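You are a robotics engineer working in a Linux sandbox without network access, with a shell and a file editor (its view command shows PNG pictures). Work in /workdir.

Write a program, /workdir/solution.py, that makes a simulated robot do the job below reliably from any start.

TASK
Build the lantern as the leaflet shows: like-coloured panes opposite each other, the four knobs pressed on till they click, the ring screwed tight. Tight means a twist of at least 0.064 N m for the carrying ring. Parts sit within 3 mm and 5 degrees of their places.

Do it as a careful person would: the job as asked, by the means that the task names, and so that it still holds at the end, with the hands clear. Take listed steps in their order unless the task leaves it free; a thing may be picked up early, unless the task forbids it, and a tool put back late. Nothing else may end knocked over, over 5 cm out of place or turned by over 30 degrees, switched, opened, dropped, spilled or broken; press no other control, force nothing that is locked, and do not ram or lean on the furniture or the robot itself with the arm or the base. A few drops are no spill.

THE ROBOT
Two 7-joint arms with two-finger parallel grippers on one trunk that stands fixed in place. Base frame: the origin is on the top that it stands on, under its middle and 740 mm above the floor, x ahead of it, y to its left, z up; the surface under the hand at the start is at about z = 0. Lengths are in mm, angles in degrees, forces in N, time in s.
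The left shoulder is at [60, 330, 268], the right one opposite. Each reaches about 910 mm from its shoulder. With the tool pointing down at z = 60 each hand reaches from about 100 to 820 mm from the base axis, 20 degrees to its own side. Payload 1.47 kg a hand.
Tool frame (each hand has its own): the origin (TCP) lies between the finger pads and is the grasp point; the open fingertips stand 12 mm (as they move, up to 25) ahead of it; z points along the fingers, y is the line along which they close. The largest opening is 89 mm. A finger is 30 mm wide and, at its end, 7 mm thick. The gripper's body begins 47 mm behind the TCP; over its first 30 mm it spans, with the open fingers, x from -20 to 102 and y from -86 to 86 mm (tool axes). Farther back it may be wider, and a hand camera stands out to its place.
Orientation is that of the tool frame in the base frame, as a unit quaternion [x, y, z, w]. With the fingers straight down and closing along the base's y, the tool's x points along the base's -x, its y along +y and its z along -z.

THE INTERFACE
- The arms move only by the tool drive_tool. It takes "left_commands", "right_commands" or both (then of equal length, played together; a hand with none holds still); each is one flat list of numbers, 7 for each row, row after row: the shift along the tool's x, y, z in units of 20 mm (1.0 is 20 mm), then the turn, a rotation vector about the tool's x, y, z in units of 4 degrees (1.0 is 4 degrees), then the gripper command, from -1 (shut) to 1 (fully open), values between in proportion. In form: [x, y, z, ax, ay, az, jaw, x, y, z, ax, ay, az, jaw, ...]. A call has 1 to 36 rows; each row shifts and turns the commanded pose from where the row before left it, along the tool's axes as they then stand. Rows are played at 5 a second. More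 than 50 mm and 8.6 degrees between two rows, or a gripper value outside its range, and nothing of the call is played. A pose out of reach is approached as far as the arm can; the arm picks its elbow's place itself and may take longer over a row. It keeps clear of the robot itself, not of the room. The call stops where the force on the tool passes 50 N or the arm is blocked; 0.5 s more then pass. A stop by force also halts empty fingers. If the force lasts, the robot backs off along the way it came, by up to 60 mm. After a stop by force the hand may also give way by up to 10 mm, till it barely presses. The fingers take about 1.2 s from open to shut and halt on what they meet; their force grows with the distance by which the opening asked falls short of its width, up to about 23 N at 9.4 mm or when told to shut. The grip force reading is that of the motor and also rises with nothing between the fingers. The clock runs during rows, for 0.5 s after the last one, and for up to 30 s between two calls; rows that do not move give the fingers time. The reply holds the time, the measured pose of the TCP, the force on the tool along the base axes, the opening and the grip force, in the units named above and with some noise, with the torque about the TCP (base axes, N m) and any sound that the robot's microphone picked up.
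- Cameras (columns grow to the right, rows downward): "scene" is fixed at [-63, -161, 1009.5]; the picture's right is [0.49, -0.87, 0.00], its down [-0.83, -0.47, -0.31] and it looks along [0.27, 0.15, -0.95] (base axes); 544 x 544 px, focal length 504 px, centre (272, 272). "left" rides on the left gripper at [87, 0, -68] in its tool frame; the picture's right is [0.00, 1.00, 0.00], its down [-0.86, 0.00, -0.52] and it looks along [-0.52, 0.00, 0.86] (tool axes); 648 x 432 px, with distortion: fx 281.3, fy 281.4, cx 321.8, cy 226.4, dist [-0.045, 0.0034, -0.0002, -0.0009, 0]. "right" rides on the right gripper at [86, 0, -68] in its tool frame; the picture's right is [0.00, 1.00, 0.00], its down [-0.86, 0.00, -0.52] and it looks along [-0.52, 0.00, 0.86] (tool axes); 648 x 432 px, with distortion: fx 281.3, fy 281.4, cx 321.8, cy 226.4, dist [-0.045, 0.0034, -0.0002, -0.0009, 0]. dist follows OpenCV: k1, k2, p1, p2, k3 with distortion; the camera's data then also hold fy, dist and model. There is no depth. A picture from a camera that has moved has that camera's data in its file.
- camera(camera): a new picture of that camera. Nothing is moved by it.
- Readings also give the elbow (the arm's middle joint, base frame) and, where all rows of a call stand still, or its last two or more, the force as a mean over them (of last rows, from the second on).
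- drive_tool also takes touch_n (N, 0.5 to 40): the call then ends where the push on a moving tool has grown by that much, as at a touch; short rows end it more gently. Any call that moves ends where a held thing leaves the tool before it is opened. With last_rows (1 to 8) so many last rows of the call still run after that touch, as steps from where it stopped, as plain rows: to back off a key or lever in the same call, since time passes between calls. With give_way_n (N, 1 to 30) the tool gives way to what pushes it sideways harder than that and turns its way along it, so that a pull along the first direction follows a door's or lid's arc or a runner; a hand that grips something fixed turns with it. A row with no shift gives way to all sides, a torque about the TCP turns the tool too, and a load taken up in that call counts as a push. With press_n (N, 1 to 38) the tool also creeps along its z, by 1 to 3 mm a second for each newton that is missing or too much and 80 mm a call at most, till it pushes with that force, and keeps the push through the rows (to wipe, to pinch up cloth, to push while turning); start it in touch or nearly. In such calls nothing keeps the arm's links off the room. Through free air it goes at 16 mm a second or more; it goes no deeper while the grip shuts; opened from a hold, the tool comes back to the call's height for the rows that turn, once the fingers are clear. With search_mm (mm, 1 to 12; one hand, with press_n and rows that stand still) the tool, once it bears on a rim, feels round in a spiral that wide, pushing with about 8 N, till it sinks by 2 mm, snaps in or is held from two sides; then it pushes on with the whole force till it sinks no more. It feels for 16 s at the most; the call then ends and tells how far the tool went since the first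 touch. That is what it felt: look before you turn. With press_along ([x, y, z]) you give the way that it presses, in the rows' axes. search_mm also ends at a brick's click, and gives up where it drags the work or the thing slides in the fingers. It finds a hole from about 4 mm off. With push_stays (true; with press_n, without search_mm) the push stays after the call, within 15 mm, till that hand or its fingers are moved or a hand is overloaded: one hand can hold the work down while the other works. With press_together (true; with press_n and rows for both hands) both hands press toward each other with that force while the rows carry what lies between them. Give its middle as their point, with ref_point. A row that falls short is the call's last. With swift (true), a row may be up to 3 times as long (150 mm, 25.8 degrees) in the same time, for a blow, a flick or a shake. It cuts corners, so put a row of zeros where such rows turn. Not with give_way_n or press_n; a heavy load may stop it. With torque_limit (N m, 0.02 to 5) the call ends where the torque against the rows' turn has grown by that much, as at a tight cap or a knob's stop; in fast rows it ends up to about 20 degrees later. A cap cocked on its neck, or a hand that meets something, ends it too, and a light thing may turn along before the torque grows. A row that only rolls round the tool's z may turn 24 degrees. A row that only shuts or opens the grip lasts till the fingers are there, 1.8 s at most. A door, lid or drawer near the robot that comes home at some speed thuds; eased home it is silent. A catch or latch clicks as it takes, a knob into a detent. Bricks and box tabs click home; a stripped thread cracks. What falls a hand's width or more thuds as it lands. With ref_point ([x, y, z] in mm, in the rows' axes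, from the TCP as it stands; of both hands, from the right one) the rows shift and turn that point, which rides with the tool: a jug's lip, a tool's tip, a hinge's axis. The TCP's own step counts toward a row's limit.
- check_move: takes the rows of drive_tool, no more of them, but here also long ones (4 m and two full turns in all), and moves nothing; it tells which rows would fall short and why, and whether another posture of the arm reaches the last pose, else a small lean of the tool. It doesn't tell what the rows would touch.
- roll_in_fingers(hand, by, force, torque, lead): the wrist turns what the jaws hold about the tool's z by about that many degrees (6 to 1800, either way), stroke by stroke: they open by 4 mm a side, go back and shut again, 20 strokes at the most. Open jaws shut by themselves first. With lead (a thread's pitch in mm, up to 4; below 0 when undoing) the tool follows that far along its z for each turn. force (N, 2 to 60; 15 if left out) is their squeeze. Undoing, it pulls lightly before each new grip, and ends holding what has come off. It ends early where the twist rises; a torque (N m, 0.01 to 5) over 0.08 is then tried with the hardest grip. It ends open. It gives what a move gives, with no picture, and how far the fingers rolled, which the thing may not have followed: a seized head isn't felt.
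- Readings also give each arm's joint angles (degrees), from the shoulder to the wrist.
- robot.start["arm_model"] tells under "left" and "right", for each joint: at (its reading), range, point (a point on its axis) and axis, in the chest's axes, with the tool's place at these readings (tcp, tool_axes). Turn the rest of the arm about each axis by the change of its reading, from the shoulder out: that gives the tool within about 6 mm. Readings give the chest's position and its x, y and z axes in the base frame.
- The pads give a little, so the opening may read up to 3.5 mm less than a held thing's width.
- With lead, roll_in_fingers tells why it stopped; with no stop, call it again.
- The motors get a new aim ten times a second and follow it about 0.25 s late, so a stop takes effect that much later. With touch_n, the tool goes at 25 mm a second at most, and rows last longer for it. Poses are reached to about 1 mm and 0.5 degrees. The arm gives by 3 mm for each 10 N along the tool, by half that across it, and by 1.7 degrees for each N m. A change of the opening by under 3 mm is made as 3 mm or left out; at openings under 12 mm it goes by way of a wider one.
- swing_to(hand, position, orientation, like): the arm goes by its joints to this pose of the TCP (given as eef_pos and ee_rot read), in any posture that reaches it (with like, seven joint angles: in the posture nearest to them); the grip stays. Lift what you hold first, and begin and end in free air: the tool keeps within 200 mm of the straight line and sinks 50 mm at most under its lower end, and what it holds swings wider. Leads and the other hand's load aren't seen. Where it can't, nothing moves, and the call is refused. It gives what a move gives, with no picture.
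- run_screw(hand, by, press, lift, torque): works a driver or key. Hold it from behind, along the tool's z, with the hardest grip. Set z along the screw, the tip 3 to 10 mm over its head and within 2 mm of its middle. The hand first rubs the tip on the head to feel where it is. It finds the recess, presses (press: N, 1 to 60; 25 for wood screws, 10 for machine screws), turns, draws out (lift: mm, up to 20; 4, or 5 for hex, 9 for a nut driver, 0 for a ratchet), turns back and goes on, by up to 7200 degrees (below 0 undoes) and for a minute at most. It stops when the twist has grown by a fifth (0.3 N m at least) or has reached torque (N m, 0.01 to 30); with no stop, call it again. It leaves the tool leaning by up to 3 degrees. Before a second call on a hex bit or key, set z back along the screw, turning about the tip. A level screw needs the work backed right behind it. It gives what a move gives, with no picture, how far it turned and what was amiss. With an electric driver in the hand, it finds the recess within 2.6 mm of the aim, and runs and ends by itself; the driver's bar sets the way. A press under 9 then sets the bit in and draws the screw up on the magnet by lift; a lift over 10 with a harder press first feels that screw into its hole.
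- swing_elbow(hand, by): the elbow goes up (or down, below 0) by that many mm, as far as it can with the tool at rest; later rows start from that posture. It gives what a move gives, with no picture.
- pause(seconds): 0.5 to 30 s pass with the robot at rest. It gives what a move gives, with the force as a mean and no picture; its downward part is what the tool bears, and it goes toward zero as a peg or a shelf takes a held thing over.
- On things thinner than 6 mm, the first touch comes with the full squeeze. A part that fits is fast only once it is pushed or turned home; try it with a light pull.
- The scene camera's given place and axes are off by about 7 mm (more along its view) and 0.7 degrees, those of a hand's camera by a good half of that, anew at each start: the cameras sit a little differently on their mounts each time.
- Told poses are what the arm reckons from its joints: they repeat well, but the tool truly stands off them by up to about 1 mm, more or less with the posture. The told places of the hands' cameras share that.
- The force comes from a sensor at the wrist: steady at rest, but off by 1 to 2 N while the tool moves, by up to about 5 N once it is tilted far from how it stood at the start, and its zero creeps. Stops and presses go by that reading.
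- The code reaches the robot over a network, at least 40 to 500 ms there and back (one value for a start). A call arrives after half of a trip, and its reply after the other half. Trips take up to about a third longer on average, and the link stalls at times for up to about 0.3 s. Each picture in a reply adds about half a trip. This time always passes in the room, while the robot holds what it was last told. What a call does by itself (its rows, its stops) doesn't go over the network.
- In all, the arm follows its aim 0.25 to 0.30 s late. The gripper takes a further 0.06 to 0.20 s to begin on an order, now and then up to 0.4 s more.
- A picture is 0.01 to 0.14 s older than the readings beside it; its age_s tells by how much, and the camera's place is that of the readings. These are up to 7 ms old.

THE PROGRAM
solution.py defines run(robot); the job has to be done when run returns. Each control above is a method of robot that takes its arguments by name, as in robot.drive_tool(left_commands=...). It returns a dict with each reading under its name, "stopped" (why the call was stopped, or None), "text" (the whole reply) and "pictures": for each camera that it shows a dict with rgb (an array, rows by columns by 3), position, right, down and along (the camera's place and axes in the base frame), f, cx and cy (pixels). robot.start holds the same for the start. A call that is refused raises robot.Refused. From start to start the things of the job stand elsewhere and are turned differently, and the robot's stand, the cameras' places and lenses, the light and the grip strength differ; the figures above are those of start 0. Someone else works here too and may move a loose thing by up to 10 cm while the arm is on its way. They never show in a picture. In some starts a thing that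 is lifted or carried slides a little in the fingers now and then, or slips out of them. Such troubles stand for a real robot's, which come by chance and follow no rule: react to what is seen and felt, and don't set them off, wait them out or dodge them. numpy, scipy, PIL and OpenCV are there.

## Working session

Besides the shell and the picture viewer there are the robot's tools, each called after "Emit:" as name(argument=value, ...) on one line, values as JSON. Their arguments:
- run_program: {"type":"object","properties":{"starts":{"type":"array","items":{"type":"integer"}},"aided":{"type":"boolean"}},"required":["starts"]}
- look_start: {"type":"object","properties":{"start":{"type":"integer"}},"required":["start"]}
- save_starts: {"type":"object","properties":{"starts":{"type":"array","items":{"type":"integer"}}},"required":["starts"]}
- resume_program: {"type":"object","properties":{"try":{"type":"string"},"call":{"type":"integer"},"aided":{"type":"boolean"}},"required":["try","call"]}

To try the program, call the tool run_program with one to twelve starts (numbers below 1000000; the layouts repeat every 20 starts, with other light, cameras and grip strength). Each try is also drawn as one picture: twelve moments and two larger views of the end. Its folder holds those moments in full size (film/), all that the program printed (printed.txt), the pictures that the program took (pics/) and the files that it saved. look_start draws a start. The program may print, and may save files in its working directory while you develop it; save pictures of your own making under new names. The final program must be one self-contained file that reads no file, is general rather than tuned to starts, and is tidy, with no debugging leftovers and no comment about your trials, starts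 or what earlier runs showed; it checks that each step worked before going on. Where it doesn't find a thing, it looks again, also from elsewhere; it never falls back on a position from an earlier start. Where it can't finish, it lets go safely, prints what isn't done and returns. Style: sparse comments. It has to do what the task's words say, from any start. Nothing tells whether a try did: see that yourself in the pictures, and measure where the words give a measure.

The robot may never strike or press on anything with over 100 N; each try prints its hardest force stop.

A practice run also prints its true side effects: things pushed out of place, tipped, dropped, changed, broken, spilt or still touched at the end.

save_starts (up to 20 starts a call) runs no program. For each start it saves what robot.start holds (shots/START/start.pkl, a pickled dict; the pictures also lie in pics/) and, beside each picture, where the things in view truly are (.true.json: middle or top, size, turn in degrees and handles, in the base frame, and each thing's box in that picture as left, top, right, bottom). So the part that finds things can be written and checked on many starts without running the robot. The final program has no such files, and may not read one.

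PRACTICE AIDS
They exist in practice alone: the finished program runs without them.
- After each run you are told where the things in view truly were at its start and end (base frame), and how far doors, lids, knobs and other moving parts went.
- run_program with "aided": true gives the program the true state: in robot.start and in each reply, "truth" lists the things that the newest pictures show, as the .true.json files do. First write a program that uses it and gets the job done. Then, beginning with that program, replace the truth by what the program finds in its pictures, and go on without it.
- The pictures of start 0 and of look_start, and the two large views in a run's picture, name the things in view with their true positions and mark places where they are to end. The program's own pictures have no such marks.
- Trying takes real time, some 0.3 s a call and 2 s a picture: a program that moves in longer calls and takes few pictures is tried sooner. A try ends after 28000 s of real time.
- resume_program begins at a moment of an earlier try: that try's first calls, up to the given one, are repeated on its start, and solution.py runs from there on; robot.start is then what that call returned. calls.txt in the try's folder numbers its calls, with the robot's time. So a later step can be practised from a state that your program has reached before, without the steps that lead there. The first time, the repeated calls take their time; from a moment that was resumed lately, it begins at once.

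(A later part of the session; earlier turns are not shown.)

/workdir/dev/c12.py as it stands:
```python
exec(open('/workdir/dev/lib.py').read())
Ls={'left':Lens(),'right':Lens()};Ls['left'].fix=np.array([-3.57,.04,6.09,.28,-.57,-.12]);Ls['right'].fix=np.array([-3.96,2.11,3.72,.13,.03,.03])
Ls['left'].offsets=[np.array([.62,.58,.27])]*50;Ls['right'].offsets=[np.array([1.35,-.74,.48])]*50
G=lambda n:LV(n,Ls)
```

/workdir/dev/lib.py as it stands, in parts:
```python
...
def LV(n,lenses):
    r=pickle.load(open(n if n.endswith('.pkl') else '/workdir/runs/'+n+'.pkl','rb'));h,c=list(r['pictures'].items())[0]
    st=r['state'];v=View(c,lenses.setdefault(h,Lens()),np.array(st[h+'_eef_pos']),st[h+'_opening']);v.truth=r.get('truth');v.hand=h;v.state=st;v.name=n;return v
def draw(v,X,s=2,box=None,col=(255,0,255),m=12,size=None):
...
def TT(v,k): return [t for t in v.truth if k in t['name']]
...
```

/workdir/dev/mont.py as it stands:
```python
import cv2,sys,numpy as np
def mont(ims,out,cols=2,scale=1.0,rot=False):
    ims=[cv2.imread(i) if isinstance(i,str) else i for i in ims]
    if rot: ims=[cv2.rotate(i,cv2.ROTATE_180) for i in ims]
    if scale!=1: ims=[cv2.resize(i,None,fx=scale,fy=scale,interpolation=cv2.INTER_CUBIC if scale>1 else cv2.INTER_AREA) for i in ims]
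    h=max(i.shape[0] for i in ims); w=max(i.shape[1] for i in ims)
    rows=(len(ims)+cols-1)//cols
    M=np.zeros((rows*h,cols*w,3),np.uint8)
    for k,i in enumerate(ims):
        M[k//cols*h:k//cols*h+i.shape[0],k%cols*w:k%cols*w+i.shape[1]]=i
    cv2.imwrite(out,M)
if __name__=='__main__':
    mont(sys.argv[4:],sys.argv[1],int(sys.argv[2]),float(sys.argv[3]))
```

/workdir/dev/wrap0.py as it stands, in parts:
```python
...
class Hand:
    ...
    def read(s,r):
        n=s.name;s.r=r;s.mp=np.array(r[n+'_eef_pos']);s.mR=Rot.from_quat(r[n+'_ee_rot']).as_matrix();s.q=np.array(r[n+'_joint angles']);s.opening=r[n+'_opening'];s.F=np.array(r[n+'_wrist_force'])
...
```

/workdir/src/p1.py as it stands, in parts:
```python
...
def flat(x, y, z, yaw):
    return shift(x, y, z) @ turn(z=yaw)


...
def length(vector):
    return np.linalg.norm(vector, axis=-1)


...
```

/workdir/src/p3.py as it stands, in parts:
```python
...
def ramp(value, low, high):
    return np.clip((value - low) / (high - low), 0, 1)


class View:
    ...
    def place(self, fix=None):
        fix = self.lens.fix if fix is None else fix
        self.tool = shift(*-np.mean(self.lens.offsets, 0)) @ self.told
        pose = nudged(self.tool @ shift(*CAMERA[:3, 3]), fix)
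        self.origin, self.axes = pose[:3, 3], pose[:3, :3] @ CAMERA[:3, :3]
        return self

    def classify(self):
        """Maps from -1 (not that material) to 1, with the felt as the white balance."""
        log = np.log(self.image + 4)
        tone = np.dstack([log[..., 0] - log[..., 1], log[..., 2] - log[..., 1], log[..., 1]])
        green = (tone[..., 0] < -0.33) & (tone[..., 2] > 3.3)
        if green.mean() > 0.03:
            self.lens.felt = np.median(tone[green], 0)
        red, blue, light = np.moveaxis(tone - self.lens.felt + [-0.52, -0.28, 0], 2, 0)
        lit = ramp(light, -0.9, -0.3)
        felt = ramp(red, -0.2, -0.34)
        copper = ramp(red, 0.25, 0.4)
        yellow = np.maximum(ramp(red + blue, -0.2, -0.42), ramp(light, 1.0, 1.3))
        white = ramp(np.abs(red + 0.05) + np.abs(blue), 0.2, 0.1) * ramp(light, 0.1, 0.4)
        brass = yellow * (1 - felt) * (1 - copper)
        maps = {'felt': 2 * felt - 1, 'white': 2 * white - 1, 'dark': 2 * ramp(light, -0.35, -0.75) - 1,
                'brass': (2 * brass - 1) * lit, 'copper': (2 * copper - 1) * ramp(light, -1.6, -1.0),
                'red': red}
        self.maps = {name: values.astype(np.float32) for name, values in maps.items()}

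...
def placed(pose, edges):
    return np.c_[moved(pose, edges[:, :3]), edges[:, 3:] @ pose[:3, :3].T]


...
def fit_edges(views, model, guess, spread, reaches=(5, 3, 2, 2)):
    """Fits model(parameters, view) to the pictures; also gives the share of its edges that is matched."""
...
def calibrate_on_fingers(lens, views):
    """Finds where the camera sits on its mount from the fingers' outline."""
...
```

View /workdir/pics/a.png

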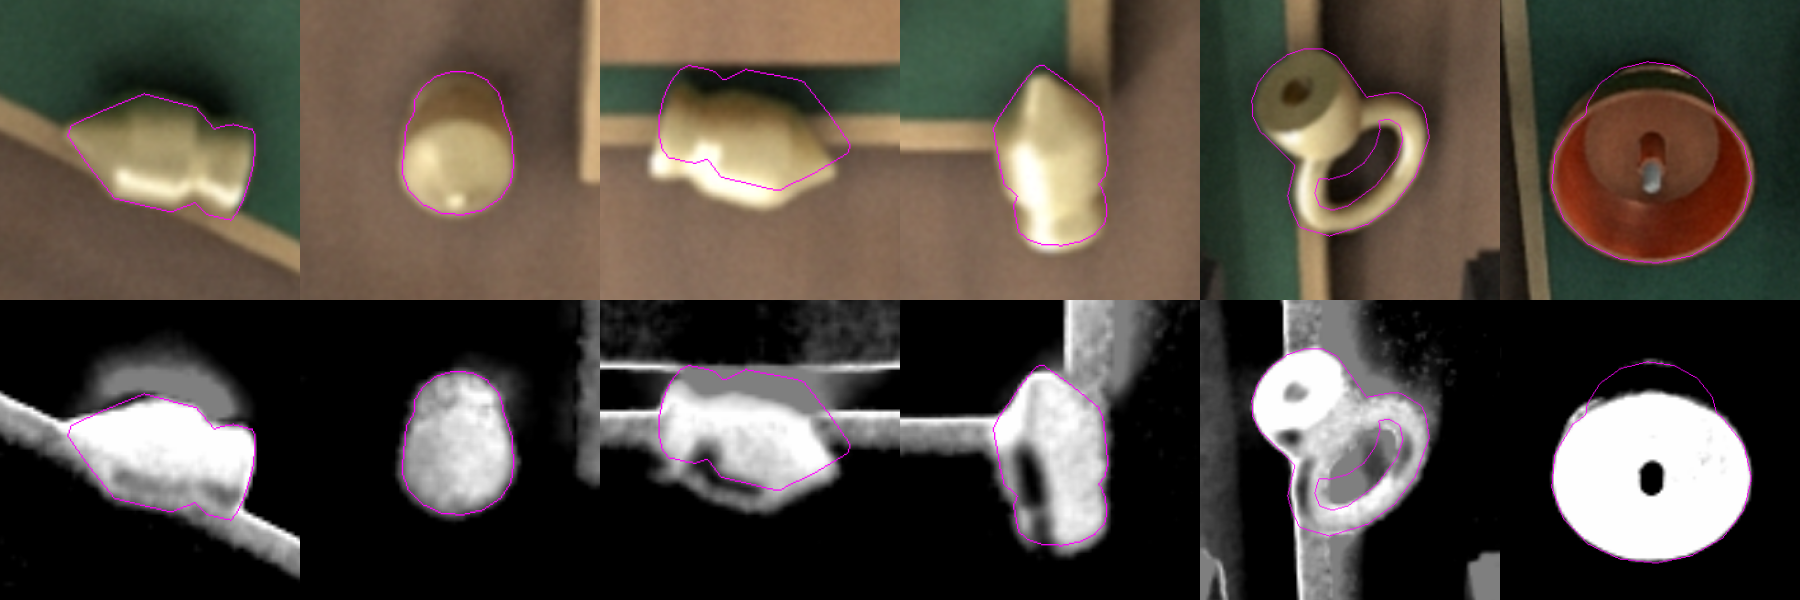

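```bash
cd /workdir; python - <<'E'
s=open('src/p3.py').read()
s=s.replace("yellow = np.maximum(ramp(red + blue, -0.2, -0.42), ramp(light, 1.0, 1.3))","yellow = np.maximum(ramp(red + blue, -0.2, -0.42), ramp(self.image[..., 1], 190, 225))")
s=s.replace("'brass': (2 * brass - 1) * lit,","'brass': (2 * brass - 1) * lit - 0.5 * (1 - lit),")
open('src/p3.py','w').write(s)
E
cat > dev/t15.py <<'E'
exec(open('/workdir/dev/lib.py').read())
ims=[]
for d in('007_start28','008_start36'):
    Ls={};V=[LV(d+'/s%d'%i,Ls) for i in range(4)]+[LV(f,Ls) for f in sorted(glob.glob('runs/'+d+'/c*.pkl'))]
    for h in Ls:
        W=[v for v in V if v.hand==h];print(calibrate_on_fingers(Ls[h],[W[0],W[-1]]),Ls[h].fix)
    for v in V:v.place()
    t=[t for v in V for t in TT(v,'leaflet')][0];print(t);T=flat(*t['centre'][:2],0,t['yaw']+90)
    def model(p,v):
        a,b,c,e=(p[0],p[1],p[5]),(p[0]+p[6],p[2],p[5]),(p[3]+p[6],p[2],p[4]),(p[3],p[1],p[4]);E=[]
        for A,B in((a,b),(b,c),(a,e),(c,e)):
            A,B=np.array(A),np.array(B);s=np.linspace(.03,.97,50)[:,None];E.append(np.c_[A+s*(B-A),np.tile((B-A)/length(B-A),(50,1))])
        return placed(T,np.vstack(E))
    p,m=fit_edges(V,model,[-96.5,-210,210,40,265,1,0],[5,5,5,30,5,.3,5],(14,10,6,4,3,2));print(p,m)
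    ims+=[draw(v,model(p,v),1) for v in V[1:4]]
mont(ims,'pics/a.png',3)
E
python dev/t15.py
```

```text
0.7734375 [ 4.26  0.41 -4.86 -0.    0.06  0.11]
0.8359375 [-3.83  3.37 -4.15  0.02 -0.07  0.04]Traceback (most recent call last):
  File "/workdir/dev/t15.py", line 8, in <module>
    t=[t for v in V for t in TT(v,'leaflet')][0];print(t);T=flat(*t['centre'][:2],0,t['yaw']+90)
      ~~~~~~~~~~~~~~~~~~~~~~~~~~~~~~~~~~~~~~~^^^
IndexError: list index out of range
```

View /workdir/pics/a.png

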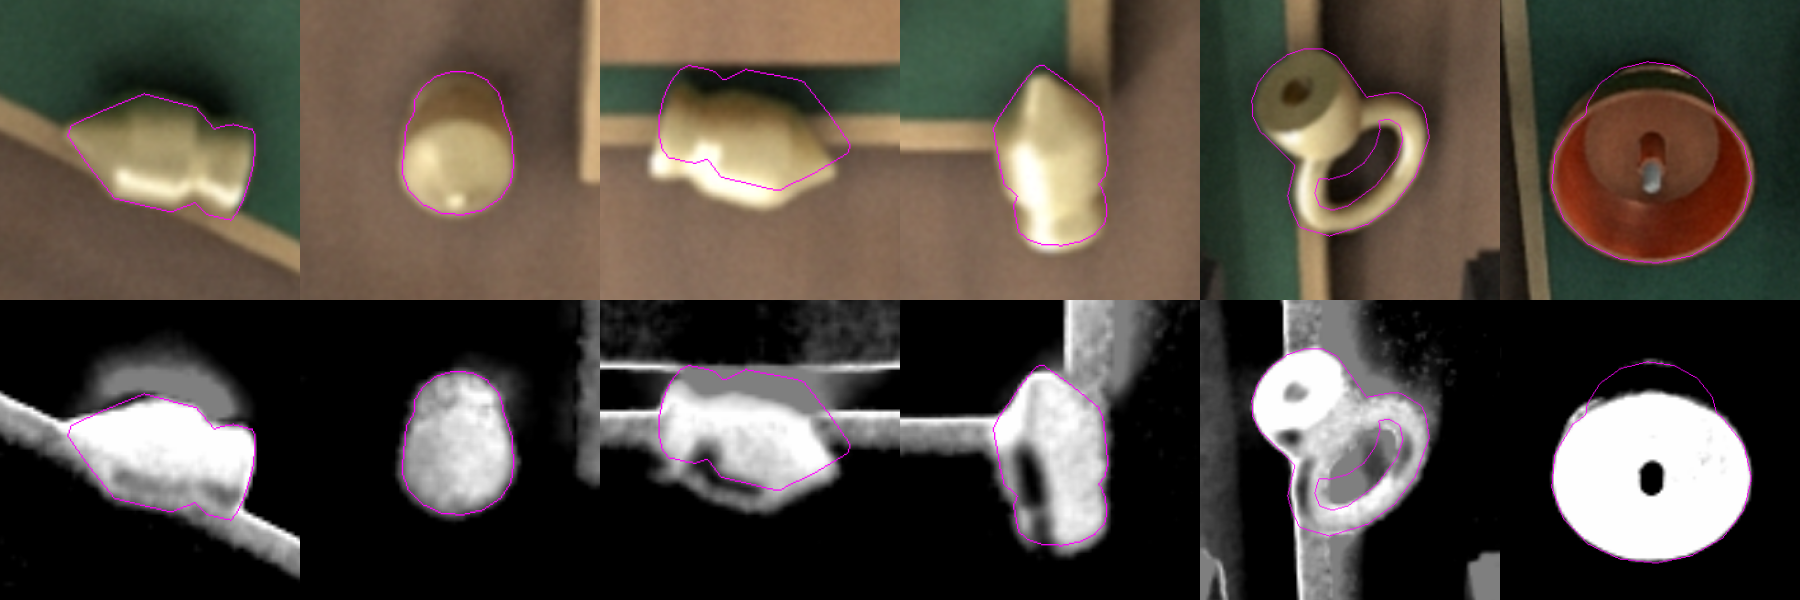

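```bash
cd /workdir; sed -i "s/t=\[t for v in V for t in TT(v,'leaflet')\]\[0\];print(t);T=.*/T=flat(560,-45,0,-4) if '28' in d else flat(558,43,0,-3)/" dev/t15.py; sed -i 's/\[-96.5,-210,210,40,265,1,0\],\[5,5,5,30,5,.3,5\]/[-96.5,-210,210,60,265,1,0],[5,3,3,30,2,.3,5]/' dev/t15.py; python dev/t15.py && echo ok
```

```text
0.7734375 [ 4.26  0.41 -4.86 -0.    0.06  0.11]
0.8359375 [-3.83  3.37 -4.15  0.02 -0.07  0.04]
[ -96.23 -209.38  210.26   49.83  265.03    1.28   -1.  ] 0.159
0.84375 [-3.66 -0.21 -3.64 -0.12  0.06  0.01]
0.875 [ 1.3  -1.81 -4.93 -0.05 -0.3   0.26]
[ -96.6  -209.98  210.3    45.69  265.03    1.66    2.8 ] 0.189
ok
```

View /workdir/pics/a.png

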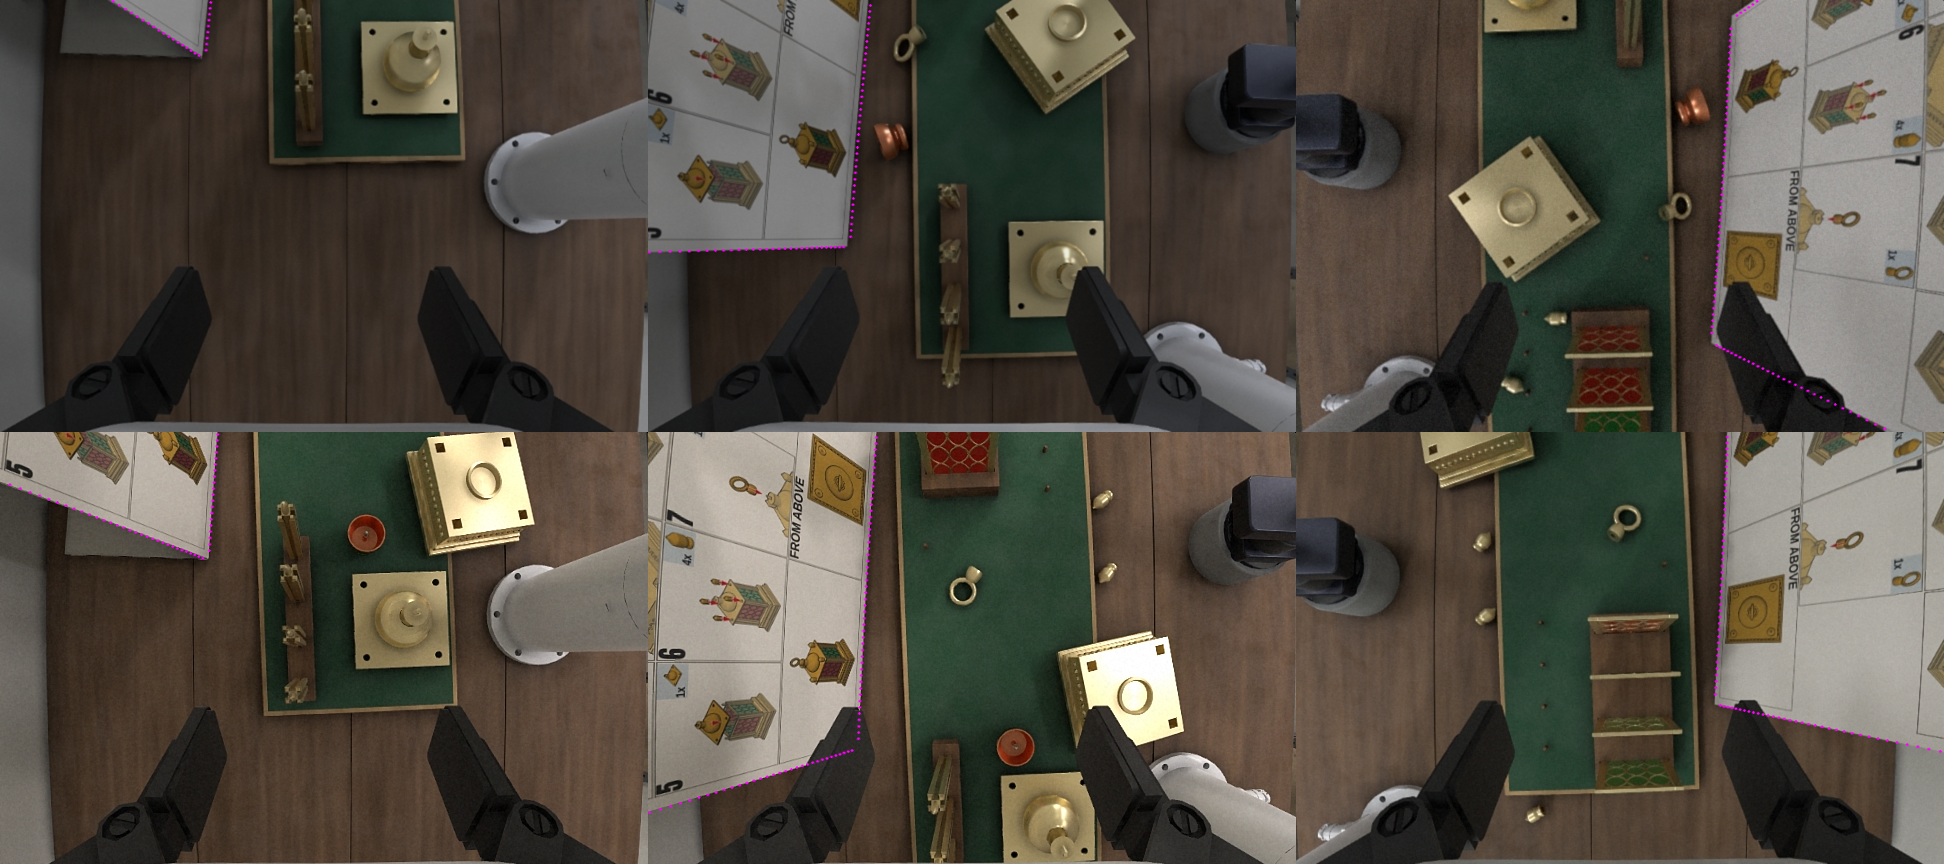

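```bash
cd /workdir; cat > dev/t8.py <<'E'
exec(open('dev/c12.py').read())
g=lambda n,r0:G('006_start12/'+n).rgb[r0:r0+240,222:422,::-1]
ims=[g('post0_pre',80),g('post0_held',110),g('post0_over',110),g('post0_down',100),g('pane0_pre',80),g('pane0_held',110),g('pane0_over',110),g('pane2_down',100),g('burner_held',130),g('burner_over',130)]
mont(ims,'pics/a.png',5,1.9)
mont([G('006_start12/'+n).rgb[:,:,::-1] for n in('roof_pre','roof_over','pins')],'pics/b.png',3)
E
python dev/t8.py
```

```text
(no output)
```

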